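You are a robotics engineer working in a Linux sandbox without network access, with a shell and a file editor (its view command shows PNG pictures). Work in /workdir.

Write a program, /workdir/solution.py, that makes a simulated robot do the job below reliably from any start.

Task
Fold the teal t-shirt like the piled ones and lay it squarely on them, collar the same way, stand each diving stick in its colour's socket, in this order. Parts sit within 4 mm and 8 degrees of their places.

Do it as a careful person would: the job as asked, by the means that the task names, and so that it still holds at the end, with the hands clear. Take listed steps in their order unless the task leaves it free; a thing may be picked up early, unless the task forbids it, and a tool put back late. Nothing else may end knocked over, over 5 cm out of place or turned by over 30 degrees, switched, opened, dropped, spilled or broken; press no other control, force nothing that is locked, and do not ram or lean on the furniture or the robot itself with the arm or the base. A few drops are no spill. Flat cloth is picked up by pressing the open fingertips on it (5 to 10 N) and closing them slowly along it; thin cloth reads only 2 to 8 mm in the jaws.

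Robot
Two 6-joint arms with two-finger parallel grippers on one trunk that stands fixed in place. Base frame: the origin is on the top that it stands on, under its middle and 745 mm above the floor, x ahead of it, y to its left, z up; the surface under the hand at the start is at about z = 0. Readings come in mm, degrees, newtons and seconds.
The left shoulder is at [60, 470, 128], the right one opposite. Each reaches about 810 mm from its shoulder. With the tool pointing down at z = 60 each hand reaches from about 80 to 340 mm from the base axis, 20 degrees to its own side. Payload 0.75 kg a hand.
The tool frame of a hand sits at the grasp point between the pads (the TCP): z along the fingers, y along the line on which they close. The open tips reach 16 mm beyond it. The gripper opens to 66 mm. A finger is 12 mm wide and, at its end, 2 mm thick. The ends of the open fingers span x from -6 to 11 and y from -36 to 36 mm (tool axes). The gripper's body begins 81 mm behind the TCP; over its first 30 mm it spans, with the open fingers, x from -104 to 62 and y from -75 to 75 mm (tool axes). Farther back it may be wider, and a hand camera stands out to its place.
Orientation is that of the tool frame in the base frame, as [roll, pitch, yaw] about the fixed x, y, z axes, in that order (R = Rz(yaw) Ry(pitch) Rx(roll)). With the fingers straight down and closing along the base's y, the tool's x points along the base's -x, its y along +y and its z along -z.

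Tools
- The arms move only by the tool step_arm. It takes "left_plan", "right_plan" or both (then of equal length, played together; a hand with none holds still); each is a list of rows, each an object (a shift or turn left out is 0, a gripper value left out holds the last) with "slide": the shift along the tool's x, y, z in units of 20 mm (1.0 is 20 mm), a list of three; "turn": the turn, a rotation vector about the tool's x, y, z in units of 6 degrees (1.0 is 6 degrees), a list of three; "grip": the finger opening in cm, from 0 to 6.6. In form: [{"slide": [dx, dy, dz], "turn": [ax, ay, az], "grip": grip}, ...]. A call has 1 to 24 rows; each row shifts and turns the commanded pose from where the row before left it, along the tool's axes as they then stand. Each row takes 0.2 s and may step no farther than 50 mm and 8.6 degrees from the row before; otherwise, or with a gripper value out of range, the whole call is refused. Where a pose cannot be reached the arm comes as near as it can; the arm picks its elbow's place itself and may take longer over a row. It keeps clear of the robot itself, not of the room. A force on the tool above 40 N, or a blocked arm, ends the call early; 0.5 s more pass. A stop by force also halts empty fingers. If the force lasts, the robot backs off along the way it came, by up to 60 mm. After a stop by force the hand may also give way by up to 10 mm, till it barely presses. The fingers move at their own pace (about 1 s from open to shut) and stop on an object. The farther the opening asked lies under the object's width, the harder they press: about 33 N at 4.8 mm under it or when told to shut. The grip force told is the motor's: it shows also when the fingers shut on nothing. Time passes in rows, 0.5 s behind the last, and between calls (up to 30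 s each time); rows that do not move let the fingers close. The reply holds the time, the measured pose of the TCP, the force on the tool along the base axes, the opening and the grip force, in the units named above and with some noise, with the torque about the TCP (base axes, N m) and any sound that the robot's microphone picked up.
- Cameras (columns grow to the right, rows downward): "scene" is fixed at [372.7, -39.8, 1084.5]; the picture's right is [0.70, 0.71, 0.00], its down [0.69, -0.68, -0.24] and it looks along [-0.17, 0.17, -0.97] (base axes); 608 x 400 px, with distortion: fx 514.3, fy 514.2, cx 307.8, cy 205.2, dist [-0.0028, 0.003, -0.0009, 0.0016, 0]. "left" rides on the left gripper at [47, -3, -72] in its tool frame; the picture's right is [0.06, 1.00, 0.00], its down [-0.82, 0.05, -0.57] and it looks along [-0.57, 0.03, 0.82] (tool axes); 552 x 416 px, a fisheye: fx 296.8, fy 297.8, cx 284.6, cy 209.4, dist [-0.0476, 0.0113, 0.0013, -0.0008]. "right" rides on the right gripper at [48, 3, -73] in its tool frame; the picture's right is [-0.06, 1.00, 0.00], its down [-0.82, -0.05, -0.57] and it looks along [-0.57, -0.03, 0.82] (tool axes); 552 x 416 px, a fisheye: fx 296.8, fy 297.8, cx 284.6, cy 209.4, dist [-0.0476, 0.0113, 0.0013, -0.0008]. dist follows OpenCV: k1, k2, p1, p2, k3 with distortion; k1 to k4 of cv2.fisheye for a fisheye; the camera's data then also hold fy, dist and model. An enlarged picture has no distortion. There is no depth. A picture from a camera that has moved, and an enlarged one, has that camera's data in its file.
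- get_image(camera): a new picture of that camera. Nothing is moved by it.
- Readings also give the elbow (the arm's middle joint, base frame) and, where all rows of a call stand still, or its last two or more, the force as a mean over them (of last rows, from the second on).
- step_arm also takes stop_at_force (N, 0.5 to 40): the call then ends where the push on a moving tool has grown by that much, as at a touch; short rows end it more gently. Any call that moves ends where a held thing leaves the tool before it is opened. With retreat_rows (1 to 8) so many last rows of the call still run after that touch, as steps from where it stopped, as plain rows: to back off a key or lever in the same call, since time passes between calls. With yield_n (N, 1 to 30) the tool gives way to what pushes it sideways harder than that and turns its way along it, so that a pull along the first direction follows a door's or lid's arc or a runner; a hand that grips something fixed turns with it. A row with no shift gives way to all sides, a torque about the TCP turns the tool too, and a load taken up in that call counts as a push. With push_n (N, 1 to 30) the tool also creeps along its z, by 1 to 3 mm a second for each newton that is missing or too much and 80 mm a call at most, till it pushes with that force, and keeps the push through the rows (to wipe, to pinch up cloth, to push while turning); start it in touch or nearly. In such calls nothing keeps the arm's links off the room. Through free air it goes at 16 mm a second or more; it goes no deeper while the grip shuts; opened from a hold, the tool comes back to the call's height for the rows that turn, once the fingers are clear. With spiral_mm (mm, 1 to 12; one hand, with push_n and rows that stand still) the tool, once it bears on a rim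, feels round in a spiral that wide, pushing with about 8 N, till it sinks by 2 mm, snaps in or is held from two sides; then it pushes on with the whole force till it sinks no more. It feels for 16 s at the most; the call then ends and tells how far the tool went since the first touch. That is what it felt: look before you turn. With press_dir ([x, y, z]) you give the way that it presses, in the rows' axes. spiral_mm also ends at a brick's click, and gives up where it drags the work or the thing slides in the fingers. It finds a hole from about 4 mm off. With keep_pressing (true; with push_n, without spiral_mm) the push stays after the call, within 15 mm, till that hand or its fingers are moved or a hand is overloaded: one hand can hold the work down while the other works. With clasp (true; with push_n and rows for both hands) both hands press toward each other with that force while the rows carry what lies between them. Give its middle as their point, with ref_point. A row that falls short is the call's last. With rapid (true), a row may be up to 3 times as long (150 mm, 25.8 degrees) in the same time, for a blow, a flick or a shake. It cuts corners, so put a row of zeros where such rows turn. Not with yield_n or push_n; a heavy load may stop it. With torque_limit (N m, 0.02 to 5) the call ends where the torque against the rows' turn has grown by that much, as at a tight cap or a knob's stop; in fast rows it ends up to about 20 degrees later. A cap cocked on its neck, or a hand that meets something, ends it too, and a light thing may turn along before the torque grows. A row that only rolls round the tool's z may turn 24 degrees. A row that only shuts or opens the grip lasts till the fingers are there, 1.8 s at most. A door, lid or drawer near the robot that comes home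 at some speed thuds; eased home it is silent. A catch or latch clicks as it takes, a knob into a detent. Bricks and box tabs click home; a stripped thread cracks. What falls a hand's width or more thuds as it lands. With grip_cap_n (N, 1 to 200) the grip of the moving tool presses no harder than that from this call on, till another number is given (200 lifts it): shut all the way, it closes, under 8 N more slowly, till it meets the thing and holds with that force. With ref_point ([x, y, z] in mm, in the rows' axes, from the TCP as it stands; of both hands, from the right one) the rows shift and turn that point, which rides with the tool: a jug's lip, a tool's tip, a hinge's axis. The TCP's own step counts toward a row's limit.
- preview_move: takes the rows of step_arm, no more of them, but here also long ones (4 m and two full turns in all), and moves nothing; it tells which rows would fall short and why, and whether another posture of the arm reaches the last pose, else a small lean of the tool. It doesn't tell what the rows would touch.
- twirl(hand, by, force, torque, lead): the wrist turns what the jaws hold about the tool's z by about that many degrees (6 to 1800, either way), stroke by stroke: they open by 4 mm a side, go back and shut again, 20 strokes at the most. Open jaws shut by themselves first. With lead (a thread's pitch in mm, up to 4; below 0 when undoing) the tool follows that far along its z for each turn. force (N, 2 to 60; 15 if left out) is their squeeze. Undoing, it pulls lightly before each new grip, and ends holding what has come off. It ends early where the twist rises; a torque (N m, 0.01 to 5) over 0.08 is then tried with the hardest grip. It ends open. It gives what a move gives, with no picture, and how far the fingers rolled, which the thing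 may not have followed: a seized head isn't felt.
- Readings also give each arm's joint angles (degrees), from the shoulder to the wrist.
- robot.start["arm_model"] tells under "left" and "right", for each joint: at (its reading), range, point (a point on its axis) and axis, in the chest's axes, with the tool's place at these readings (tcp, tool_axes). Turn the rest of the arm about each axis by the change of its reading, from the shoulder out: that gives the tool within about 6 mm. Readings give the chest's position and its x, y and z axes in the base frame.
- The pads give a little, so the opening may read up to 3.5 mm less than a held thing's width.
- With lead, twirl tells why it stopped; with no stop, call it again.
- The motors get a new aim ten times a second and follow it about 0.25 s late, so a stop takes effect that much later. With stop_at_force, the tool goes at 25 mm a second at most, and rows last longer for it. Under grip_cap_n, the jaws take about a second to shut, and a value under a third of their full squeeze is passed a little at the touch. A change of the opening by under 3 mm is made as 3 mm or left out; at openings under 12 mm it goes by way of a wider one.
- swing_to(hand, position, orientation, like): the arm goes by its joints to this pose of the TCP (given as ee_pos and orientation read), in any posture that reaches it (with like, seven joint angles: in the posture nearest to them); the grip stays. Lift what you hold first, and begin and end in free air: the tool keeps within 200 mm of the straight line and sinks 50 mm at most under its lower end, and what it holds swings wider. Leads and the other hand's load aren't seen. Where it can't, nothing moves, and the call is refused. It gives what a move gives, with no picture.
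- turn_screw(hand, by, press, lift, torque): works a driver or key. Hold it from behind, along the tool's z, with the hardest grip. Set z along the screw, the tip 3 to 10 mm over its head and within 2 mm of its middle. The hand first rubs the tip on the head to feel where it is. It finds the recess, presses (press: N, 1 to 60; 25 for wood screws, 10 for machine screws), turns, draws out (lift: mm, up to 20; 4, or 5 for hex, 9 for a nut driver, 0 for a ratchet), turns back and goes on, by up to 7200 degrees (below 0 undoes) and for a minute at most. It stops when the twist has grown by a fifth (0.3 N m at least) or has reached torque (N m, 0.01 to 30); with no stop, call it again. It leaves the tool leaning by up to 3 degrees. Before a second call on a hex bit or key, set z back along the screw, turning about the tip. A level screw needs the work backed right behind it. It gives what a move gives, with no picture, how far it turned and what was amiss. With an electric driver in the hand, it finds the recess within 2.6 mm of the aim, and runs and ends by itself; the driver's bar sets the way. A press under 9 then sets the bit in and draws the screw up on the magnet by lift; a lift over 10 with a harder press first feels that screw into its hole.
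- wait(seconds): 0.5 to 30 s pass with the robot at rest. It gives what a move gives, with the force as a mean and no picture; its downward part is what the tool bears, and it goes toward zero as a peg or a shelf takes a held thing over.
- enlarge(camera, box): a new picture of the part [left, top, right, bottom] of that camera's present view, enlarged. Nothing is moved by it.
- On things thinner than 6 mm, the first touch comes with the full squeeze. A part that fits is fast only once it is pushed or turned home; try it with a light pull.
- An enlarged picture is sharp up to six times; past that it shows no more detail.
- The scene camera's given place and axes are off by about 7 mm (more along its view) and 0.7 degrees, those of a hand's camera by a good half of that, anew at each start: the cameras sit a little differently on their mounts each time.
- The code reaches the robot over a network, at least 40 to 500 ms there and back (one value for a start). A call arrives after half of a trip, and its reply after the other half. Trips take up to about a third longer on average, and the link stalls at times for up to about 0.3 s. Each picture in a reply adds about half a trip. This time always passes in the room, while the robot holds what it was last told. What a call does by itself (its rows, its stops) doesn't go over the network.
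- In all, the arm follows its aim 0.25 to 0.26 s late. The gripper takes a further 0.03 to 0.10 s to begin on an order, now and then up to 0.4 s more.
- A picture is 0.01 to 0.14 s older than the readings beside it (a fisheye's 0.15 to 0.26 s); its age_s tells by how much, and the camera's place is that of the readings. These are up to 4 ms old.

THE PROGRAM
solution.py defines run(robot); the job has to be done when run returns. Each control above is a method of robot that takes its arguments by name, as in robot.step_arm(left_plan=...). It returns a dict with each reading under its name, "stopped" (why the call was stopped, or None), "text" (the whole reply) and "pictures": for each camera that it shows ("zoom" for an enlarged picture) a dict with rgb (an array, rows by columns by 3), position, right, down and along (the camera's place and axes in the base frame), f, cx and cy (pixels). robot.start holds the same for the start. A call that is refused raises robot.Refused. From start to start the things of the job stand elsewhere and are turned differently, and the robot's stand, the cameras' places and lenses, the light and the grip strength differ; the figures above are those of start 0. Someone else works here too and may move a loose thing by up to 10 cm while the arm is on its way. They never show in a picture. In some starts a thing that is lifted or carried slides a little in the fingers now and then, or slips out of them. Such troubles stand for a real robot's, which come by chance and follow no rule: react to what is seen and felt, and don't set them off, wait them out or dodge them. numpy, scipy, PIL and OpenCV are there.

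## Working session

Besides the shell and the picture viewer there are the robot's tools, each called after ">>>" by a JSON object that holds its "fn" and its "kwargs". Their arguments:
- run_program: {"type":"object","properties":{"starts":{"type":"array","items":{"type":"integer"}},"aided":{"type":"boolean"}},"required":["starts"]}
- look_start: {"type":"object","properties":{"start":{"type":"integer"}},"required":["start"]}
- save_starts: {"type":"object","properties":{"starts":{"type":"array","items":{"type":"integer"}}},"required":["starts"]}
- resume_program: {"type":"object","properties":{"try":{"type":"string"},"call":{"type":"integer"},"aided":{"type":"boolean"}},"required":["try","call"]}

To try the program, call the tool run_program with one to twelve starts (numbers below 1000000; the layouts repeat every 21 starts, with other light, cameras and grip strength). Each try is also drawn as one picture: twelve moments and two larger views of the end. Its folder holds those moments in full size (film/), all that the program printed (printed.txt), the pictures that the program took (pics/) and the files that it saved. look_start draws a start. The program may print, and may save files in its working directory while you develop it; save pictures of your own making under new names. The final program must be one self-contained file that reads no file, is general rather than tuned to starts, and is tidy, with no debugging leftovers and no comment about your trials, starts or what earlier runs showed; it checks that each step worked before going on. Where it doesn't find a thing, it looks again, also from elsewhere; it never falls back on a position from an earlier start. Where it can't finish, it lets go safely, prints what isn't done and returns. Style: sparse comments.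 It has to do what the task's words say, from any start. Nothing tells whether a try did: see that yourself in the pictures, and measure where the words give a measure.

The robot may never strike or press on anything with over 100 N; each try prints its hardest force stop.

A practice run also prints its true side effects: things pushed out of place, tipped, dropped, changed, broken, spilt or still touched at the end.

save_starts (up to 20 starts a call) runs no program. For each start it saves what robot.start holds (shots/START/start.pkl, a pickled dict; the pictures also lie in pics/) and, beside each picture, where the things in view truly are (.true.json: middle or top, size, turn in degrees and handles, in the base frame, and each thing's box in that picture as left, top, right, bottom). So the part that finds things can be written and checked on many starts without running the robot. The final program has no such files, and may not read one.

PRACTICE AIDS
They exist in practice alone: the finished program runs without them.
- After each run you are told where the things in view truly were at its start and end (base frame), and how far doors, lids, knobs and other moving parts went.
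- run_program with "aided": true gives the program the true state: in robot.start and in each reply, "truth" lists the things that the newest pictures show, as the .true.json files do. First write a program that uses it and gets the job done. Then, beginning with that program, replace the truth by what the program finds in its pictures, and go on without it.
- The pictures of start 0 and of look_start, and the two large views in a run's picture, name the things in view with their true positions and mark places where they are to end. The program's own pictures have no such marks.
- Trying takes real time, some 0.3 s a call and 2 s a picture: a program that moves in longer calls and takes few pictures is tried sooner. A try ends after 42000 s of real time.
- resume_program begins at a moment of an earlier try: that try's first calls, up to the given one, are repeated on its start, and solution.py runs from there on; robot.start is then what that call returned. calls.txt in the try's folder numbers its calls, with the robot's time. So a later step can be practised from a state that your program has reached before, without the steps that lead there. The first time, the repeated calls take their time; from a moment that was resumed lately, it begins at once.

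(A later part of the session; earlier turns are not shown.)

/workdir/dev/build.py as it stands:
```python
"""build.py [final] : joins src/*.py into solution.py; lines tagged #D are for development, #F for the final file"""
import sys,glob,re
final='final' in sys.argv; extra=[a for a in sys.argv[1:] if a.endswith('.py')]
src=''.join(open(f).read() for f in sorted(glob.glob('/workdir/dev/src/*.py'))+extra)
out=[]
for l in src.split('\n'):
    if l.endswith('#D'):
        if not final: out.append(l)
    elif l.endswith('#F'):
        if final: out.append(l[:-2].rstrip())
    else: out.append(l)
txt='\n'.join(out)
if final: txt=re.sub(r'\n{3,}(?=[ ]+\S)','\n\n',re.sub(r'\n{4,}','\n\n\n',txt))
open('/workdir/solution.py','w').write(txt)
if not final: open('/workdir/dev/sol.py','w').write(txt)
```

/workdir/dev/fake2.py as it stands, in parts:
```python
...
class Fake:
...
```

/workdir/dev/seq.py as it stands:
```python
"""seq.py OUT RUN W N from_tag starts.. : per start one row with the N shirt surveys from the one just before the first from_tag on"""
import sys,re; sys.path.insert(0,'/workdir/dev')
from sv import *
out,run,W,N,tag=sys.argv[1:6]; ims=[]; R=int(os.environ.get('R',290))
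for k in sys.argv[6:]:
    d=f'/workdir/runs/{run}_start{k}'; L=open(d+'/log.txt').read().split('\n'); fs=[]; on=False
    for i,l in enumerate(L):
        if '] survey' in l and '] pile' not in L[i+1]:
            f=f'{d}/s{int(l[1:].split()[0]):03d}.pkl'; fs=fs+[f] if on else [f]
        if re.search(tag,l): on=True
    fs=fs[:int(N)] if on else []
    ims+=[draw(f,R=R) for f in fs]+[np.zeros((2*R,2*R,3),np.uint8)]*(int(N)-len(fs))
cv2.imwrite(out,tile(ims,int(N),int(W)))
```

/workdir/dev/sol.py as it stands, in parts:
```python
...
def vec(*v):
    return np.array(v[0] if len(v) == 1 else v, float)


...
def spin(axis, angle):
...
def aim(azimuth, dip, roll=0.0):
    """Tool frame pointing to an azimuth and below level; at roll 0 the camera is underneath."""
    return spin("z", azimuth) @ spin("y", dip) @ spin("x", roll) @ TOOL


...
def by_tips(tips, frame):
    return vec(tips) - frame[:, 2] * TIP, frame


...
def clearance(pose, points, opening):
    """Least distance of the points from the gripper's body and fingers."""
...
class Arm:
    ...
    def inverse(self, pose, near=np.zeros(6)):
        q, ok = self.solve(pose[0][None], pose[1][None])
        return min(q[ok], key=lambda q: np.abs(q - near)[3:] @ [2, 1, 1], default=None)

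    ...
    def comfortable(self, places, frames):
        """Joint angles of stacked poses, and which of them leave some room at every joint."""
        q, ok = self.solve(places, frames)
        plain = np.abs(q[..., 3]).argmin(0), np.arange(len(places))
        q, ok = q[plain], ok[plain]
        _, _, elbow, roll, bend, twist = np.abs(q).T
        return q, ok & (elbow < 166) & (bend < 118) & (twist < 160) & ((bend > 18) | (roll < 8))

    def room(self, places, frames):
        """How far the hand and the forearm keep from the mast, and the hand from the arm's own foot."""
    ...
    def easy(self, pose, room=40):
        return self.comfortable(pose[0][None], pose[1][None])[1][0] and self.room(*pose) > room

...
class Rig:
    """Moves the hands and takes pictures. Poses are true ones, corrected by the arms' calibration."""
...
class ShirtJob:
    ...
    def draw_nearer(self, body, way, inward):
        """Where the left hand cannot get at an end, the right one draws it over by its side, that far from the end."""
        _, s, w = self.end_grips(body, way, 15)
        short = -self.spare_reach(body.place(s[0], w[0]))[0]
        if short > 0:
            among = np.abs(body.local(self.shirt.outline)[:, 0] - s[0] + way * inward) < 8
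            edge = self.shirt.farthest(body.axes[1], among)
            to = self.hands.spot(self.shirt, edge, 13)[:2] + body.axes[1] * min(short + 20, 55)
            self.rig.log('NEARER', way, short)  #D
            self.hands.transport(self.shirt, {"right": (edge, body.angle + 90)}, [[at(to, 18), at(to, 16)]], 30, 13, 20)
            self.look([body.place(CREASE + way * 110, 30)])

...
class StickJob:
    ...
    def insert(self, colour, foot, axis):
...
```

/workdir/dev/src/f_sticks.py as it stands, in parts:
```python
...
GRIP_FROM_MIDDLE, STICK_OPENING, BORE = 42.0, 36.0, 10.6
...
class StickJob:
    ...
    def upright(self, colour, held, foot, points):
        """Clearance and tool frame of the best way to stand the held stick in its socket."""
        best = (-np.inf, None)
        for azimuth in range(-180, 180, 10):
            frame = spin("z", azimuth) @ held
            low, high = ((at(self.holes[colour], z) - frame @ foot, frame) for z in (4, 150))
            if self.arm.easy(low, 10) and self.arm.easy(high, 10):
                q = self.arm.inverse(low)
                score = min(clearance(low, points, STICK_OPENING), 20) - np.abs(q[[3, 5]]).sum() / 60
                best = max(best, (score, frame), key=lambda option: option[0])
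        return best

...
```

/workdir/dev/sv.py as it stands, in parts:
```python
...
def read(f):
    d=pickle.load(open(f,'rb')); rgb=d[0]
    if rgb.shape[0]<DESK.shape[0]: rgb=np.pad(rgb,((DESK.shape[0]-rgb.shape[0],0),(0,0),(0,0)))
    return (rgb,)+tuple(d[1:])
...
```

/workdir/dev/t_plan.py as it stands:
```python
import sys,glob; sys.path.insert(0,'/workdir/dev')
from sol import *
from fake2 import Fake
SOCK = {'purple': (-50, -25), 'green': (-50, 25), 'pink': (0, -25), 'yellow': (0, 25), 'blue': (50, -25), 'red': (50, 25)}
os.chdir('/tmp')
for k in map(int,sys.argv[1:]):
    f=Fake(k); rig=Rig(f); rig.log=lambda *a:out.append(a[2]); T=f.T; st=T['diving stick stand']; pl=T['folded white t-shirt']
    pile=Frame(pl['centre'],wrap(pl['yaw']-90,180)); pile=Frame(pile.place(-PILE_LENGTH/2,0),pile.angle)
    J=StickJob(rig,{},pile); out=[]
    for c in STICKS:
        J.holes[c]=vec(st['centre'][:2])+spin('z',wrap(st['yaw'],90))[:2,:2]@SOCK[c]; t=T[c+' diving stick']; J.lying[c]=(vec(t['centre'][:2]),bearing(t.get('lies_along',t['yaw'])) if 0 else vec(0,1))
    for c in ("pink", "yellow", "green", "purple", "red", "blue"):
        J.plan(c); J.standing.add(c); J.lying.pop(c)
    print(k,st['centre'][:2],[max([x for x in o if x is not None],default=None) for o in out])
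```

```bash
cd /workdir/dev && sed -i 's/        if short > 0:/        if short > 5:/' src/e_shirt.py && python build.py && cat > t_x.py <<'E'
import sys,glob,re; sys.path.insert(0,'/workdir/dev')
from sol import *
from fake2 import Fake
os.chdir('/tmp'); arm=Rig(Fake(17)).arms['left']
for dip in (45,55,65,75):
  for az in range(-180,180,10):
    frame=spin('z',az)@aim(0,dip+90); g=by_tips(vec(-37,0,5),aim(0,dip)); foot=g[1].T@(vec(60,0,8)-g[0])
    lo,hi=((vec(195,460,z)-frame@foot,frame) for z in (4,150))
    q,ok=arm.comfortable(lo[0][None],lo[1][None]); q2,ok2=arm.comfortable(hi[0][None],hi[1][None])
    if ok[0] and arm.room(*lo)>-30: print(dip,az,q[0].round(),ok2[0],q2[0].round(),arm.room(*lo).round(),arm.room(*hi).round())
E
python t_x.py | head -40
```

```text
45 -110 [ 61. -25. 150. -32.  89. -38.] True [ 61. -36. 127. -37. 117. -58.] -28.0 57.0
45 -100 [ 55. -21. 147. -30.  90. -35.] True [ 55. -32. 125. -34. 118. -53.] -2.0 60.0
45 -90 [ 50. -17. 144. -27.  91. -31.] False [ 50. -28. 122. -32. 119. -48.] 22.0 68.0
45 -80 [ 44. -14. 141. -24.  92. -28.] False [ 44. -25. 120. -29. 121. -43.] 44.0 79.0
45 -70 [ 39. -11. 138. -21.  93. -24.] False [ 39. -22. 118. -26. 122. -37.] 53.0 91.0
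45 -60 [ 34.  -9. 136. -18.  95. -21.] False [ 34. -20. 116. -22. 124. -32.] 59.0 105.0
45 -50 [ 28.  -7. 134. -15.  96. -17.] False [ 28. -18. 114. -19. 125. -27.] 65.0 118.0
45 -40 [ 23.  -6. 132. -12.  97. -14.] False [ 23. -16. 113. -15. 126. -21.] 68.0 132.0
45 -30 [ 18.  -4. 131.  -9.  98. -10.] False [ 18. -15. 112. -11. 127. -15.] 68.0 135.0
45 -20 [ 13.  -4. 130.  -5.  98.  -6.] False [ 13. -14. 111.  -7. 128.  -9.] 67.0 139.0
45 -10 [  7.  -3. 130.  -2.  99.  -2.] False [  7. -14. 110.  -2. 128.  -3.] 67.0 143.0
45 0 [  2.  -3. 129.   1.  99.   2.] False [  2. -14. 110.   2. 128.   3.] 67.0 143.0
45 10 [ -3.  -4. 130.   5.  99.   6.] False [ -3. -14. 111.   6. 128.   9.] 67.0 140.0
45 20 [ -8.  -4. 131.   8.  98.   9.] False [ -8. -15. 111.  10. 128.  15.] 68.0 136.0
45 30 [-14.  -5. 132.  12.  97.  13.] False [-14. -16. 112.  14. 127.  20.] 68.0 132.0
45 40 [-19.  -7. 134.  15.  96.  17.] False [-19. -18. 114.  18. 125.  26.] 65.0 120.0
45 50 [-24.  -9. 136.  18.  95.  20.] False [-24. -20. 116.  22. 124.  31.] 59.0 107.0
45 60 [-30. -11. 138.  21.  94.  24.] False [-30. -22. 118.  25. 123.  37.] 54.0 93.0
45 70 [-35. -14. 141.  24.  92.  27.] False [-35. -25. 120.  28. 121.  42.] 46.0 81.0
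45 80 [-40. -17. 143.  27.  91.  31.] False [-40. -28. 122.  31. 120.  47.] 25.0 69.0
45 90 [-46. -20. 146.  29.  90.  34.] False [-46. -31. 124.  34. 118.  52.] 1.0 61.0
45 100 [-51. -25. 150.  32.  89.  38.] True [-51. -35. 127.  36. 117.  57.] -24.0 57.0
55 -90 [ 54.  -9. 143. -29.  94. -25.] False [ 54. -24. 125. -35. 123. -44.] -10.0 79.0
55 -80 [ 48.  -6. 140. -26.  96. -23.] False [ 48. -21. 122. -32. 124. -40.] 15.0 93.0
55 -70 [ 42.  -3. 137. -23.  97. -20.] False [ 42. -18. 119. -29. 126. -35.] 24.0 108.0
55 -60 [ 36.  -1. 134. -20.  99. -18.] False [ 36. -15. 117. -25. 128. -30.] 23.0 123.0
55 -50 [ 30.   1. 132. -16. 100. -15.] False [ 30. -13. 115. -21. 129. -25.] 22.0 131.0
55 -40 [ 24.   2. 130. -13. 102. -12.] False [ 24. -11. 113. -17. 131. -20.] 22.0 138.0
55 -30 [ 19.   3. 128.  -9. 103.  -9.] False [ 19. -10. 112. -12. 132. -15.] 21.0 144.0
55 -20 [ 13.   4. 127.  -6. 103.  -5.] False [ 13.  -9. 111.  -8. 132.  -9.] 21.0 150.0
55 -10 [  7.   4. 127.  -2. 104.  -2.] False [  7.  -8. 110.  -3. 133.  -3.] 21.0 156.0
55 0 [  2.   4. 127.   2. 104.   1.] False [  2.  -8. 110.   2. 133.   3.] 21.0 156.0
55 10 [ -4.   4. 127.   5. 103.   5.] False [ -4.  -9. 111.   7. 133.   8.] 21.0 151.0
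55 20 [ -9.   3. 128.   9. 103.   8.] False [ -9. -10. 112.  12. 132.  14.] 21.0 145.0
55 30 [-15.   2. 130.  12. 102.  11.] False [-15. -11. 113.  16. 131.  19.] 22.0 139.0
55 40 [-21.   1. 131.  16. 101.  14.] False [-21. -13. 115.  20. 129.  25.] 22.0 132.0
55 50 [-26.  -1. 134.  19.  99.  17.] False [-26. -15. 117.  24. 128.  30.] 23.0 125.0
55 60 [-32.  -3. 136.  23.  98.  20.] False [-32. -17. 119.  28. 126.  34.] 24.0 110.0
55 70 [-38.  -6. 139.  26.  96.  23.] False [-38. -20. 121.  32. 125.  39.] 18.0 95.0
55 80 [-44.  -8. 143.  29.  95.  25.] False [-44. -23. 124.  35. 123.  43.] -6.0 81.0
```

```bash
cd /workdir/dev && python - <<'E'
def sub(path,a,b):
    s=open(path).read(); assert s.count(a)==1,(path,a,s.count(a)); open(path,'w').write(s.replace(a,b))
sub('src/f_sticks.py',"""            if self.arm.easy(low, 10) and self.arm.easy(high, 10):
                q = self.arm.inverse(low)
                score = min(clearance(low, points, STICK_OPENING), 20) - np.abs(q[[3, 5]]).sum() / 60
""","""            if self.arm.easy(low, -5) and self.arm.inverse(high) is not None:
                score = (min(clearance(low, points, STICK_OPENING), self.arm.room(*low), 20)
                         - np.abs(self.arm.inverse(low)[[3, 5]]).sum() / 60 - 8 * (not self.arm.easy(high, 10)))
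""")
E
python build.py; python t_plan.py 17 20 3 7 11 14 0; python fake3.py 20 sticks | tail -5; grep -E "nudged|plan|TROUBLE|Trace" /tmp/fake_start20/log.txt | head -20 | cut -c1-120; python fake3.py 5 4 | tail; cp -r src src_016
```

```text
17 [245.0, 485.0] [14, 19, 11, 11, 19, 19]
20 [245.0, 485.0] [16, 16, 2, 1, 19, 13]
3 [245.0, 285.0] [13, 15, 10, -6, 19, 10]
7 [295.0, 335.0] [19, 17, -8, 9, 17, 10]
11 [295.0, 385.0] [13, 15, 12, 9, 19, 10]
14 [295.0, 285.0] [19, 17, -4, 13, 17, 10]
0 [295.0, 435.0] [19, 17, 16, 10, 19, 16]
Not done (diving sticks): not standing in their sockets: the blue, purple, red, green, yellow, pink stick
20 end 552.2 0
[45 t=61.5 r=12] plan pink [-15, -13, -15, -3, 15, 14, 14, 5]
[62 t=87.0 r=12] plan yellow [15, 14, 14, 5, -1, 10, 15, 5]
[66 t=96.0 r=12]    nudged left [468.4, 257.3, 250.0] [468.4, 257.3, 250.0] 12.0
[75 t=110.1 r=13] plan green [-7, None, None, None, 3, None, None, None]
[89 t=136.1 r=13] plan purple [0, None, None, None, -1, None, None, None]
[93 t=145.3 r=13]    nudged left [422.3, 242.9, 250.0] [422.3, 242.9, 250.0] 8.0
[103 t=161.5 r=13] plan red [19, 17, 14, 13, 19, 17, 14, 13]
[118 t=184.3 r=14] plan blue [11, 1, -1, -3, 11, 1, -1, -3]
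[149 t=229.9 r=14] plan pink [-14, -13, -15, -3, 15, 15, 7, 5]
[166 t=255.4 r=15] plan yellow [15, 14, 14, 5, -1, 10, 15, 5]
[170 t=264.4 r=15]    nudged left [468.7, 257.4, 250.0] [468.7, 257.4, 250.0] 12.0
[179 t=278.5 r=15] plan green [-7, -15, None, None, 3, -15, None, None]
[193 t=304.5 r=15] plan purple [0, None, None, None, -1, None, None, None]
[197 t=313.7 r=15]    nudged left [422.3, 242.8, 250.0] [422.3, 242.8, 250.0] 8.0
[207 t=329.9 r=16] plan red [19, 17, 14, 13, 19, 17, 14, 13]
[222 t=352.7 r=16] plan blue [11, 1, -1, -3, 11, 1, -1, -3]
[253 t=398.3 r=17] plan pink [-14, -13, -15, -3, 15, 15, 7, 5]
[270 t=423.8 r=17] plan yellow [15, 14, 14, 5, -1, 10, 15, 5]
[274 t=432.8 r=17]    nudged left [468.7, 257.4, 250.0] [468.7, 257.4, 250.0] 12.0
[283 t=446.9 r=18] plan green [-7, -15, None, None, 3, -15, None, None]
5 end 294.7 True
4 end 304.0 True
```

>>> {"fn": "run_program", "kwargs": {"starts": [105,108,109,110,112,115,116,117,118,119,122,125], "aided": true}}

```text
start 105: the program ran to its end; ended at 543 s after 311 calls; force stops 0; side effects: none; picture: runs/016_start105/film.png
truly, at the start (base frame, mm): teal t-shirt middle [369.0, -128.0, 26.0], its own corners (two of the hem, then the upper outer ends) [[351.0, -121.0, 1.0], [385.0, -179.0, 1.0], [407.0, -215.0, 5.0], [302.0, -55.0, 1.0]], the middle of its top edge [370.0, -243.0, 1.0], 24% lying open; red diving stick middle [469.0, 410.0, 8.0], turned -30.0 degrees; yellow diving stick middle [521.0, 219.0, 8.0], turned 127.0 degrees; green diving stick middle [369.0, 235.0, 8.0], turned -38.0 degrees; blue diving stick middle [520.0, 443.0, 8.0], turned 0.0 degrees; pink diving stick middle [411.0, 403.0, 8.0], turned 88.0 degrees; purple diving stick middle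 [445.0, 158.0, 8.0], turned 153.0 degrees; diving stick stand middle [295.0, 435.0, 18.0], turned -180.0 degrees; folded white t-shirt middle [172.0, 189.0, 31.0], turned 79.0 degrees; folded orange t-shirt middle [175.0, 201.0, 10.0], turned 76.0 degrees
truly, at the end (base frame, mm): teal t-shirt middle [250.0, 128.0, 38.0], its own corners (two of the hem, then the upper outer ends) [[304.0, -22.0, 5.0], [276.0, -20.0, 18.0], [238.0, 196.0, 69.0], [255.0, 111.0, 51.0]], the middle of its top edge [115.0, 217.0, 43.0], 37% lying open; red diving stick middle [345.0, 460.0, 66.0], turned -120.0 degrees; yellow diving stick middle [296.0, 460.0, 66.0], turned -99.0 degrees; green diving stick middle [245.0, 460.0, 66.0], turned -96.0 degrees; blue diving stick middle [345.0, 409.0, 66.0], turned 80.0 degrees; pink diving stick middle [295.0, 410.0, 66.0], turned -129.0 degrees; purple diving stick middle [245.0, 409.0, 66.0], turned 51.0 degrees; diving stick stand middle [295.0, 435.0, 18.0], turned 180.0 degrees
Not done (t-shirt): dev time

start 108: the program ran to its end; ended at 552 s after 319 calls; force stops 0; side effects: none; picture: runs/016_start108/film.png
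truly, at the start (base frame, mm): teal t-shirt middle [328.0, -341.0, 26.0], its own corners (two of the hem, then the upper outer ends) [[309.0, -339.0, 1.0], [357.0, -386.0, 1.0], [387.0, -416.0, 5.0], [245.0, -287.0, 1.0]], the middle of its top edge [358.0, -452.0, 1.0], 24% lying open; red diving stick middle [411.0, 279.0, 8.0], turned -27.0 degrees; yellow diving stick middle [471.0, 65.0, 8.0], turned 140.0 degrees; green diving stick middle [375.0, 121.0, 8.0], turned -15.0 degrees; blue diving stick middle [468.0, 267.0, 8.0], turned 17.0 degrees; pink diving stick middle [369.0, 260.0, 8.0], turned 32.0 degrees; purple diving stick middle [383.0, -14.0, 8.0], turned -175.0 degrees; diving stick stand middle [245.0, 285.0, 18.0], turned -180.0 degrees; folded white t-shirt middle [212.0, 83.0, 31.0], turned 94.0 degrees; folded orange t-shirt middle [210.0, 89.0, 10.0], turned 92.0 degrees
truly, at the end (base frame, mm): teal t-shirt middle [267.0, -212.0, 10.0], its own corners (two of the hem, then the upper outer ends) [[489.0, -83.0, 7.0], [260.0, -161.0, 6.0], [270.0, -434.0, 1.0], [166.0, -18.0, 1.0]], the middle of its top edge [94.0, -258.0, 7.0], 63% lying open; red diving stick middle [294.0, 309.0, 66.0], turned -150.0 degrees; yellow diving stick middle [246.0, 309.0, 66.0], turned -138.0 degrees; green diving stick middle [194.0, 309.0, 66.0], turned 21.0 degrees; blue diving stick middle [295.0, 259.0, 66.0], turned -160.0 degrees; pink diving stick middle [244.0, 259.0, 66.0], turned -160.0 degrees; purple diving stick middle [195.0, 259.0, 66.0], turned 0.0 degrees; diving stick stand middle [245.0, 284.0, 18.0], turned -180.0 degrees
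Not done (t-shirt): dev time

start 109: the program ran to its end; ended at 812 s after 414 calls; force stops 0; side effects: none; picture: runs/016_start109/film.png
truly, at the start (base frame, mm): teal t-shirt middle [342.0, -219.0, 26.0], its own corners (two of the hem, then the upper outer ends) [[323.0, -220.0, 1.0], [377.0, -259.0, 1.0], [411.0, -284.0, 5.0], [253.0, -177.0, 1.0]], the middle of its top edge [387.0, -325.0, 1.0], 24% lying open; red diving stick middle [456.0, 319.0, 8.0], turned -34.0 degrees; yellow diving stick middle [521.0, 144.0, 8.0], turned 132.0 degrees; green diving stick middle [406.0, 153.0, 8.0], turned -3.0 degrees; blue diving stick middle [511.0, 348.0, 8.0], turned -5.0 degrees; pink diving stick middle [403.0, 305.0, 8.0], turned 53.0 degrees; purple diving stick middle [466.0, 106.0, 8.0], turned 159.0 degrees; diving stick stand middle [295.0, 335.0, 18.0], turned -180.0 degrees; folded white t-shirt middle [203.0, 113.0, 31.0], turned 93.0 degrees; folded orange t-shirt middle [202.0, 120.0, 10.0], turned 91.0 degrees
truly, at the end (base frame, mm): teal t-shirt middle [237.0, 114.0, 51.0], its own corners (two of the hem, then the upper outer ends) [[319.0, 22.0, 4.0], [295.0, 97.0, 45.0], [176.0, 221.0, 67.0], [181.0, 51.0, 62.0]], the middle of its top edge [253.0, 96.0, 43.0], 33% lying open; red diving stick middle [346.0, 359.0, 66.0], turned -129.0 degrees; yellow diving stick middle [296.0, 359.0, 66.0], turned -129.0 degrees; green diving stick middle [245.0, 360.0, 66.0], turned -98.0 degrees; blue diving stick middle [346.0, 310.0, 66.0], turned -89.0 degrees; pink diving stick middle [296.0, 310.0, 66.0], turned -143.0 degrees; purple diving stick middle [245.0, 310.0, 66.0], turned 1.0 degrees; diving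 stick stand middle [295.0, 335.0, 18.0], turned -180.0 degrees
Not done (t-shirt): dev time

start 110: the program ran to its end; ended at 764 s after 354 calls; force stops 0; side effects: none; picture: runs/016_start110/film.png
truly, at the start (base frame, mm): teal t-shirt middle [271.0, -158.0, 26.0], its own corners (two of the hem, then the upper outer ends) [[252.0, -157.0, 1.0], [302.0, -201.0, 1.0], [335.0, -228.0, 5.0], [185.0, -109.0, 1.0]], the middle of its top edge [308.0, -267.0, 1.0], 24% lying open; red diving stick middle [460.0, 346.0, 8.0], turned -33.0 degrees; yellow diving stick middle [510.0, 197.0, 8.0], turned 117.0 degrees; green diving stick middle [400.0, 123.0, 8.0], turned 3.0 degrees; blue diving stick middle [517.0, 356.0, 8.0], turned 1.0 degrees; pink diving stick middle [411.0, 352.0, 8.0], turned 26.0 degrees; purple diving stick middle [470.0, 210.0, 8.0], turned 162.0 degrees; folded white t-shirt middle [214.0, 91.0, 31.0], turned 113.0 degrees; diving stick stand middle [295.0, 385.0, 18.0], turned -180.0 degrees; folded orange t-shirt middle [212.0, 100.0, 10.0], turned 111.0 degrees
truly, at the end (base frame, mm): teal t-shirt middle [262.0, 93.0, 61.0], its own corners (two of the hem, then the upper outer ends) [[257.0, 4.0, 34.0], [260.0, 82.0, 44.0], [286.0, 97.0, 77.0], [308.0, 64.0, 61.0]], the middle of its top edge [171.0, 64.0, 47.0], 23% lying open; red diving stick middle [347.0, 411.0, 66.0], turned -131.0 degrees; yellow diving stick middle [297.0, 411.0, 66.0], turned -110.0 degrees; green diving stick middle [246.0, 411.0, 66.0], turned 59.0 degrees; blue diving stick middle [346.0, 360.0, 66.0], turned 79.0 degrees; pink diving stick middle [297.0, 360.0, 66.0], turned -141.0 degrees; purple diving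 stick middle [246.0, 362.0, 66.0], turned 28.0 degrees; diving stick stand middle [296.0, 386.0, 18.0], turned 179.0 degrees
Not done (t-shirt): dev time

start 112: the program ran to its end; ended at 564 s after 348 calls; force stops 2, the hardest at 64 N; side effects: none; picture: runs/016_start112/film.png
truly, at the start (base frame, mm): teal t-shirt middle [315.0, -267.0, 26.0], its own corners (two of the hem, then the upper outer ends) [[296.0, -268.0, 1.0], [348.0, -309.0, 1.0], [382.0, -335.0, 5.0], [226.0, -223.0, 1.0]], the middle of its top edge [357.0, -374.0, 1.0], 24% lying open; red diving stick middle [456.0, 309.0, 8.0], turned -29.0 degrees; yellow diving stick middle [520.0, 110.0, 8.0], turned 113.0 degrees; green diving stick middle [419.0, 51.0, 8.0], turned -14.0 degrees; blue diving stick middle [504.0, 354.0, 8.0], turned 15.0 degrees; pink diving stick middle [403.0, 356.0, 8.0], turned 21.0 degrees; purple diving stick middle [466.0, 115.0, 8.0], turned 165.0 degrees; folded white t-shirt middle [243.0, 78.0, 31.0], turned 86.0 degrees; folded orange t-shirt middle [245.0, 91.0, 10.0], turned 83.0 degrees; diving stick stand middle [295.0, 335.0, 18.0], turned -180.0 degrees
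truly, at the end (base frame, mm): teal t-shirt middle [261.0, -18.0, 37.0], its own corners (two of the hem, then the upper outer ends) [[226.0, -184.0, 13.0], [205.0, -104.0, 10.0], [318.0, 140.0, 43.0], [238.0, -30.0, 21.0]], the middle of its top edge [160.0, 59.0, 43.0], 39% lying open; red diving stick middle [344.0, 361.0, 66.0], turned -70.0 degrees; yellow diving stick middle [294.0, 360.0, 66.0], turned -130.0 degrees; green diving stick middle [244.0, 359.0, 66.0], turned 61.0 degrees; blue diving stick middle [344.0, 310.0, 66.0], turned -73.0 degrees; pink diving stick middle [294.0, 310.0, 66.0], turned 91.0 degrees; purple diving stick middle [245.0, 310.0, 66.0], turned 12.0 degrees; diving stick stand middle [295.0, 335.0, 18.0], turned -180.0 degrees
Not done (t-shirt): dev time

start 115: the program ran to its end; ended at 548 s after 345 calls; force stops 0; side effects: none; picture: runs/016_start115/film.png
truly, at the start (base frame, mm): teal t-shirt middle [312.0, -397.0, 26.0], its own corners (two of the hem, then the upper outer ends) [[293.0, -394.0, 1.0], [338.0, -443.0, 1.0], [368.0, -473.0, 5.0], [231.0, -339.0, 1.0]], the middle of its top edge [337.0, -509.0, 1.0], 24% lying open; red diving stick middle [468.0, 210.0, 8.0], turned -30.0 degrees; yellow diving stick middle [517.0, 15.0, 8.0], turned 115.0 degrees; green diving stick middle [421.0, 27.0, 8.0], turned -13.0 degrees; blue diving stick middle [516.0, 198.0, 8.0], turned 2.0 degrees; pink diving stick middle [414.0, 202.0, 8.0], turned 52.0 degrees; purple diving stick middle [470.0, 60.0, 8.0], turned 162.0 degrees; folded white t-shirt middle [240.0, -64.0, 31.0], turned 115.0 degrees; diving stick stand middle [295.0, 235.0, 18.0], turned -180.0 degrees; folded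 orange t-shirt middle [237.0, -54.0, 10.0], turned 113.0 degrees
truly, at the end (base frame, mm): teal t-shirt middle [361.0, -129.0, 31.0], its own corners (two of the hem, then the upper outer ends) [[200.0, -153.0, 64.0], [151.0, -12.0, 43.0], [445.0, -42.0, 5.0], [420.0, -115.0, 21.0]], the middle of its top edge [529.0, -140.0, 2.0], 42% lying open; red diving stick middle [346.0, 260.0, 66.0], turned -151.0 degrees; yellow diving stick middle [296.0, 259.0, 66.0], turned -139.0 degrees; green diving stick middle [244.0, 261.0, 66.0], turned 49.0 degrees; blue diving stick middle [346.0, 211.0, 66.0], turned -100.0 degrees; pink diving stick middle [296.0, 210.0, 66.0], turned -151.0 degrees; purple diving stick middle [245.0, 211.0, 66.0], turned 8.0 degrees
Not done (t-shirt): dev time

start 116: the program ran to its end; ended at 601 s after 379 calls; force stops 0; side effects: none; picture: runs/016_start116/film.png
truly, at the start (base frame, mm): teal t-shirt middle [376.0, -153.0, 26.0], its own corners (two of the hem, then the upper outer ends) [[357.0, -155.0, 1.0], [414.0, -190.0, 1.0], [450.0, -212.0, 5.0], [284.0, -119.0, 1.0]], the middle of its top edge [430.0, -255.0, 1.0], 24% lying open; red diving stick middle [459.0, 369.0, 8.0], turned -33.0 degrees; yellow diving stick middle [517.0, 159.0, 8.0], turned 133.0 degrees; green diving stick middle [427.0, 201.0, 8.0], turned -17.0 degrees; blue diving stick middle [507.0, 351.0, 8.0], turned -2.0 degrees; pink diving stick middle [419.0, 377.0, 8.0], turned 27.0 degrees; purple diving stick middle [470.0, 210.0, 8.0], turned 162.0 degrees; folded white t-shirt middle [240.0, 145.0, 31.0], turned 123.0 degrees; folded orange t-shirt middle [238.0, 156.0, 10.0], turned 121.0 degrees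; diving stick stand middle [295.0, 385.0, 18.0], turned -180.0 degrees
truly, at the end (base frame, mm): teal t-shirt middle [309.0, -196.0, 9.0], its own corners (two of the hem, then the upper outer ends) [[342.0, -148.0, 5.0], [483.0, -54.0, 4.0], [154.0, -63.0, 3.0], [226.0, -379.0, 22.0]], the middle of its top edge [174.0, -320.0, 2.0], 58% lying open; red diving stick middle [346.0, 410.0, 66.0], turned -120.0 degrees; yellow diving stick middle [296.0, 412.0, 66.0], turned -111.0 degrees; green diving stick middle [245.0, 412.0, 66.0], turned -93.0 degrees; blue diving stick middle [345.0, 360.0, 66.0], turned 85.0 degrees; pink diving stick middle [296.0, 361.0, 66.0], turned 160.0 degrees; purple diving stick middle [246.0, 361.0, 66.0], turned 89.0 degrees; diving stick stand middle [295.0, 386.0, 18.0], turned 179.0 degrees
Not done (t-shirt): dev time

start 117: the program ran to its end; ended at 676 s after 405 calls; force stops 0; side effects: none; picture: runs/016_start117/film.png
truly, at the start (base frame, mm): teal t-shirt middle [291.0, -342.0, 26.0], its own corners (two of the hem, then the upper outer ends) [[273.0, -337.0, 1.0], [311.0, -392.0, 1.0], [335.0, -426.0, 5.0], [219.0, -274.0, 1.0]], the middle of its top edge [300.0, -457.0, 1.0], 24% lying open; red diving stick middle [468.0, 210.0, 8.0], turned -30.0 degrees; yellow diving stick middle [526.0, 53.0, 8.0], turned 124.0 degrees; green diving stick middle [397.0, 31.0, 8.0], turned 4.0 degrees; blue diving stick middle [517.0, 226.0, 8.0], turned 7.0 degrees; pink diving stick middle [416.0, 226.0, 8.0], turned 46.0 degrees; purple diving stick middle [468.0, -7.0, 8.0], turned 161.0 degrees; diving stick stand middle [295.0, 235.0, 18.0], turned -180.0 degrees; folded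 white t-shirt middle [207.0, -74.0, 31.0], turned 109.0 degrees; folded orange t-shirt middle [204.0, -69.0, 10.0], turned 107.0 degrees
truly, at the end (base frame, mm): teal t-shirt middle [237.0, -83.0, 35.0], its own corners (two of the hem, then the upper outer ends) [[262.0, -351.0, 8.0], [61.0, -161.0, 2.0], [255.0, 80.0, 1.0], [137.0, -73.0, 43.0]], the middle of its top edge [335.0, 52.0, 4.0], 46% lying open; red diving stick middle [344.0, 260.0, 66.0], turned -150.0 degrees; yellow diving stick middle [294.0, 259.0, 66.0], turned -150.0 degrees; green diving stick middle [245.0, 259.0, 66.0], turned 56.0 degrees; blue diving stick middle [345.0, 210.0, 66.0], turned -91.0 degrees; pink diving stick middle [296.0, 209.0, 66.0], turned -160.0 degrees; purple diving stick middle [245.0, 208.0, 66.0], turned 60.0 degrees
Not done (t-shirt): dev time

start 118: the program ran to its end; ended at 570 s after 331 calls; force stops 0; side effects: none; picture: runs/016_start118/film.png
truly, at the start (base frame, mm): teal t-shirt middle [355.0, -227.0, 26.0], its own corners (two of the hem, then the upper outer ends) [[337.0, -235.0, 1.0], [402.0, -253.0, 1.0], [442.0, -263.0, 5.0], [256.0, -221.0, 1.0]], the middle of its top edge [435.0, -310.0, 1.0], 24% lying open; red diving stick middle [374.0, 196.0, 8.0], turned -30.0 degrees; yellow diving stick middle [514.0, 112.0, 8.0], turned 129.0 degrees; green diving stick middle [421.0, 124.0, 8.0], turned -19.0 degrees; blue diving stick middle [510.0, 274.0, 8.0], turned 10.0 degrees; pink diving stick middle [436.0, 312.0, 8.0], turned 35.0 degrees; purple diving stick middle [470.0, 160.0, 8.0], turned 162.0 degrees; diving stick stand middle [295.0, 335.0, 18.0], turned -180.0 degrees; folded white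 t-shirt middle [191.0, 134.0, 31.0], turned 81.0 degrees; folded orange t-shirt middle [194.0, 147.0, 10.0], turned 79.0 degrees
truly, at the end (base frame, mm): teal t-shirt middle [225.0, 134.0, 58.0], its own corners (two of the hem, then the upper outer ends) [[98.0, 105.0, 53.0], [120.0, 181.0, 43.0], [246.0, 153.0, 77.0], [270.0, 122.0, 46.0]], the middle of its top edge [113.0, 142.0, 52.0], 28% lying open; red diving stick middle [345.0, 359.0, 66.0], turned -128.0 degrees; yellow diving stick middle [295.0, 360.0, 66.0], turned -129.0 degrees; green diving stick middle [246.0, 362.0, 66.0], turned -100.0 degrees; blue diving stick middle [345.0, 310.0, 66.0], turned -89.0 degrees; pink diving stick middle [295.0, 310.0, 66.0], turned -150.0 degrees; purple diving stick middle [245.0, 313.0, 66.0], turned 1.0 degrees; diving stick stand middle [295.0, 336.0, 18.0], turned 179.0 degrees
Not done (t-shirt): dev time

start 119: the program ran to its end; ended at 516 s after 310 calls; force stops 0; side effects: none; picture: runs/016_start119/film.png
truly, at the start (base frame, mm): teal t-shirt middle [375.0, -334.0, 26.0], its own corners (two of the hem, then the upper outer ends) [[356.0, -335.0, 1.0], [411.0, -372.0, 1.0], [447.0, -395.0, 5.0], [283.0, -296.0, 1.0]], the middle of its top edge [425.0, -437.0, 1.0], 24% lying open; red diving stick middle [461.0, 286.0, 8.0], turned -34.0 degrees; yellow diving stick middle [523.0, 63.0, 8.0], turned 148.0 degrees; green diving stick middle [424.0, 66.0, 8.0], turned -11.0 degrees; blue diving stick middle [506.0, 281.0, 8.0], turned 1.0 degrees; pink diving stick middle [401.0, 305.0, 8.0], turned 40.0 degrees; purple diving stick middle [472.0, 79.0, 8.0], turned 160.0 degrees; folded white t-shirt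 middle [261.0, 93.0, 31.0], turned 93.0 degrees; folded orange t-shirt middle [260.0, 100.0, 10.0], turned 91.0 degrees; diving stick stand middle [295.0, 285.0, 18.0], turned -180.0 degrees
truly, at the end (base frame, mm): teal t-shirt middle [297.0, 41.0, 43.0], its own corners (two of the hem, then the upper outer ends) [[358.0, -84.0, 16.0], [209.0, -61.0, 9.0], [331.0, 166.0, 56.0], [341.0, 2.0, 37.0]], the middle of its top edge [179.0, 76.0, 43.0], 37% lying open; red diving stick middle [346.0, 310.0, 66.0], turned -140.0 degrees; yellow diving stick middle [296.0, 311.0, 66.0], turned -140.0 degrees; green diving stick middle [245.0, 310.0, 66.0], turned -161.0 degrees; blue diving stick middle [346.0, 260.0, 66.0], turned -90.0 degrees; pink diving stick middle [296.0, 260.0, 66.0], turned -150.0 degrees; purple diving stick middle [245.0, 261.0, 66.0], turned -1.0 degrees; diving stick stand middle [295.0, 285.0, 18.0], turned 180.0 degrees
Not done (t-shirt): dev time

start 122: the program ran to its end; ended at 632 s after 341 calls; force stops 0; side effects: none; picture: runs/016_start122/film.png
truly, at the start (base frame, mm): teal t-shirt middle [298.0, -63.0, 26.0], its own corners (two of the hem, then the upper outer ends) [[280.0, -67.0, 1.0], [339.0, -98.0, 1.0], [377.0, -117.0, 5.0], [203.0, -36.0, 1.0]], the middle of its top edge [360.0, -161.0, 1.0], 24% lying open; red diving stick middle [419.0, 460.0, 8.0], turned -30.0 degrees; yellow diving stick middle [469.0, 306.0, 8.0], turned 138.0 degrees; green diving stick middle [318.0, 198.0, 8.0], turned -23.0 degrees; blue diving stick middle [467.0, 455.0, 8.0], turned 3.0 degrees; pink diving stick middle [377.0, 456.0, 8.0], turned 90.0 degrees; purple diving stick middle [313.0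, 336.0, 8.0], turned 144.0 degrees; diving stick stand middle [245.0, 485.0, 18.0], turned -180.0 degrees; folded white t-shirt middle [93.0, 193.0, 31.0], turned 97.0 degrees; folded orange t-shirt middle [91.0, 197.0, 10.0], turned 94.0 degrees
truly, at the end (base frame, mm): teal t-shirt middle [215.0, -141.0, 16.0], its own corners (two of the hem, then the upper outer ends) [[112.0, -141.0, 16.0], [123.0, -73.0, 16.0], [234.0, -59.0, 1.0], [284.0, -147.0, 14.0]], the middle of its top edge [102.0, -155.0, 24.0], 28% lying open; red diving stick middle [295.0, 509.0, 66.0], turned 120.0 degrees; yellow diving stick middle [245.0, 509.0, 66.0], turned -100.0 degrees; green diving stick middle [195.0, 509.0, 66.0], turned -80.0 degrees; blue diving stick middle [295.0, 459.0, 66.0], turned 113.0 degrees; pink diving stick middle [245.0, 461.0, 66.0], turned -101.0 degrees; purple diving stick middle [195.0, 459.0, 66.0], turned 92.0 degrees; diving stick stand middle [245.0, 485.0, 18.0], turned -180.0 degrees
Not done (t-shirt): dev time

start 125: the program ran to its end; ended at 645 s after 327 calls; force stops 0; side effects: none; picture: runs/016_start125/film.png
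truly, at the start (base frame, mm): teal t-shirt middle [271.0, -137.0, 26.0], its own corners (two of the hem, then the upper outer ends) [[252.0, -133.0, 1.0], [294.0, -185.0, 1.0], [320.0, -218.0, 5.0], [195.0, -73.0, 1.0]], the middle of its top edge [287.0, -251.0, 1.0], 24% lying open; red diving stick middle [411.0, 460.0, 8.0], turned -29.0 degrees; yellow diving stick middle [467.0, 304.0, 8.0], turned 138.0 degrees; green diving stick middle [357.0, 251.0, 8.0], turned -5.0 degrees; blue diving stick middle [479.0, 491.0, 8.0], turned 9.0 degrees; pink diving stick middle [365.0, 435.0, 8.0], turned 37.0 degrees; purple diving stick middle [421.0, 290.0, 8.0], turned 169.0 degrees; diving stick stand middle [245.0, 485.0, 18.0], turned -180.0 degrees; folded white t-shirt middle [188.0, 233.0, 31.0], turned 97.0 degrees; folded orange t-shirt middle [186.0, 238.0, 10.0], turned 94.0 degrees
truly, at the end (base frame, mm): teal t-shirt middle [226.0, 259.0, 69.0], its own corners (two of the hem, then the upper outer ends) [[158.0, 129.0, 43.0], [187.0, 235.0, 61.0], [206.0, 267.0, 102.0], [267.0, 243.0, 73.0]], the middle of its top edge [147.0, 285.0, 69.0], 20% lying open; red diving stick middle [295.0, 511.0, 66.0], turned -114.0 degrees; yellow diving stick middle [245.0, 511.0, 66.0], turned -80.0 degrees; green diving stick middle [196.0, 510.0, 66.0], turned -70.0 degrees; blue diving stick middle [296.0, 460.0, 66.0], turned 150.0 degrees; pink diving stick middle [246.0, 460.0, 66.0], turned -91.0 degrees; purple diving stick middle [196.0, 460.0, 66.0], turned 100.0 degrees; diving stick stand middle [245.0, 485.0, 18.0], turned -180.0 degrees; folded white t-shirt middle [188.0, 233.0, 31.0], turned 97.0 degrees; folded orange t-shirt middle [186.0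, 238.0, 10.0], turned 94.0 degrees
Not done (t-shirt): dev time
```

```bash
cd /workdir/dev; for k in 105 108 109 110 112 115 116 117 118 119 122 125; do echo "== $k $(head -1 /workdir/runs/016_start$k/log.txt | cut -d']' -f2- | tr -d "'")"; grep -E "DRAW OUT|HEM|  body|HALF|TRANSFER|RESULT|UPSET|NEARER|FETCH|STOP|TROUBLE" /workdir/runs/016_start$k/log.txt | sed -E 's/^\[([0-9]+) t=[0-9.]* r=([0-9]*)\] +/\1:/' | awk '{printf "%s %s | ", $1, ($1 ~ /UPSET/ ? $3" "$4" "$5" "$6 : "")} END{print ""}'; done
```

```text
== 105  {trail: 40, comb: 35, low: 8, first: (40, 100), line: (70, 72), ahead: (0, 25), half: -1, over: 42}
45:DRAW  | 76:HEM  | 99:body  | 137:HALF  | 155:TRANSFER  | 171:RESULT  | 174:TROUBLE  | 
== 108  {trail: 40, comb: 35, low: 8, first: (100, 40), line: (72, 70), ahead: (25, 0), half: 1, over: 42}
45:DRAW  | 48:UPSET shirt has been moved | 54:DRAW  | 86:HEM  | 109:HEM  | 132:HEM  | 155:DRAW  | 186:TROUBLE  | 269:STOP  | 291:STOP  | 
== 109  {trail: 40, comb: 0, low: 8, first: (70, 70), line: (70, 70), ahead: (25, 25), half: -1, over: 42}
45:DRAW  | 74:HEM  | 97:body  | 136:HALF  | 152:NEARER  | 167:TRANSFER  | 182:UPSET shirt slipped out of | 195:TRANSFER  | 214:RESULT  | 219:TROUBLE  | 
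== 110  {trail: 40, comb: 35, low: 8, first: (70, 70), line: (70, 70), ahead: (0, 0), half: 1, over: 42}
39:DRAW  | 70:HEM  | 92:body  | 139:HALF  | 157:TRANSFER  | 176:UPSET fingers did not take | 187:TRANSFER  | 204:RESULT  | 209:TROUBLE  | 264:STOP  | 
== 112  {trail: 40, comb: 35, low: 8, first: (0, 70), line: (62, 72), ahead: (25, 25), half: 1, over: 34}
45:DRAW  | 64:STOP  | 77:HEM  | 101:body  | 104:STOP  | 123:STOP  | 150:HALF  | 170:TRANSFER  | 189:RESULT  | 194:TROUBLE  | 204:STOP  | 296:STOP  | 
== 115  {trail: 40, comb: 35, low: 8, first: (70, 0), line: (72, 62), ahead: (25, 25), half: -1, over: 34}
45:DRAW  | 76:HEM  | 99:body  | 155:NEARER  | 166:HALF  | 186:TRANSFER  | 204:RESULT  | 209:TROUBLE  | 
== 116  {trail: 40, comb: 0, low: 8, first: (100, 40), line: (72, 70), ahead: (0, 25), half: 1, over: 42}
45:DRAW  | 76:HEM  | 96:UPSET shirt slipped out of | 103:DRAW  | 132:DRAW  | 163:TROUBLE  | 173:STOP  | 
== 117  {trail: 40, comb: 35, low: 8, first: (40, 100), line: (70, 72), ahead: (25, 0), half: -1, over: 42}
45:DRAW  | 78:FETCH  | 94:FETCH  | 109:FETCH  | 125:FETCH  | 141:DRAW  | 174:TROUBLE  | 
== 118  {trail: 40, comb: 35, low: 8, first: (70, 70), line: (74, 74), ahead: (0, 0), half: -1, over: 34}
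43:DRAW  | 74:HEM  | 82:STOP  | 86:UPSET shirt slipped out of | 95:HEM  | 117:body  | 155:HALF  | 177:TRANSFER  | 193:RESULT  | 198:TROUBLE  | 
== 119  {trail: 40, comb: 35, low: 8, first: (70, 70), line: (74, 74), ahead: (25, 25), half: 1, over: 34}
45:DRAW  | 76:HEM  | 98:body  | 141:HALF  | 161:TRANSFER  | 179:RESULT  | 184:TROUBLE  | 
== 122  {trail: 40, comb: 35, low: 8, first: (130, 0), line: (74, 62), ahead: (0, 40), half: 1, over: 42}
46:DRAW  | 77:DRAW  | 108:HEM  | 130:body  | 183:HALF  | 191:STOP  | 195:UPSET shirt slipped out of | 202:UPSET folding came undone  | 208:TROUBLE  | 
== 125  {trail: 40, comb: 35, low: 8, first: (0, 130), line: (62, 74), ahead: (40, 0), half: -1, over: 42}
46:DRAW  | 77:HEM  | 99:body  | 138:HALF  | 159:TRANSFER  | 176:RESULT  | 179:TROUBLE  | 301:STOP  | 
```

```bash
cd /workdir/dev && R=270 python seq.py /tmp/a.png 016 290 7 '  body' 105 109 118 125 115 117 && R=270 python seq.py /tmp/b.png 016 290 7 '  body' 108 110 112 116 119 122 && echo ok
```

```text
ok
```

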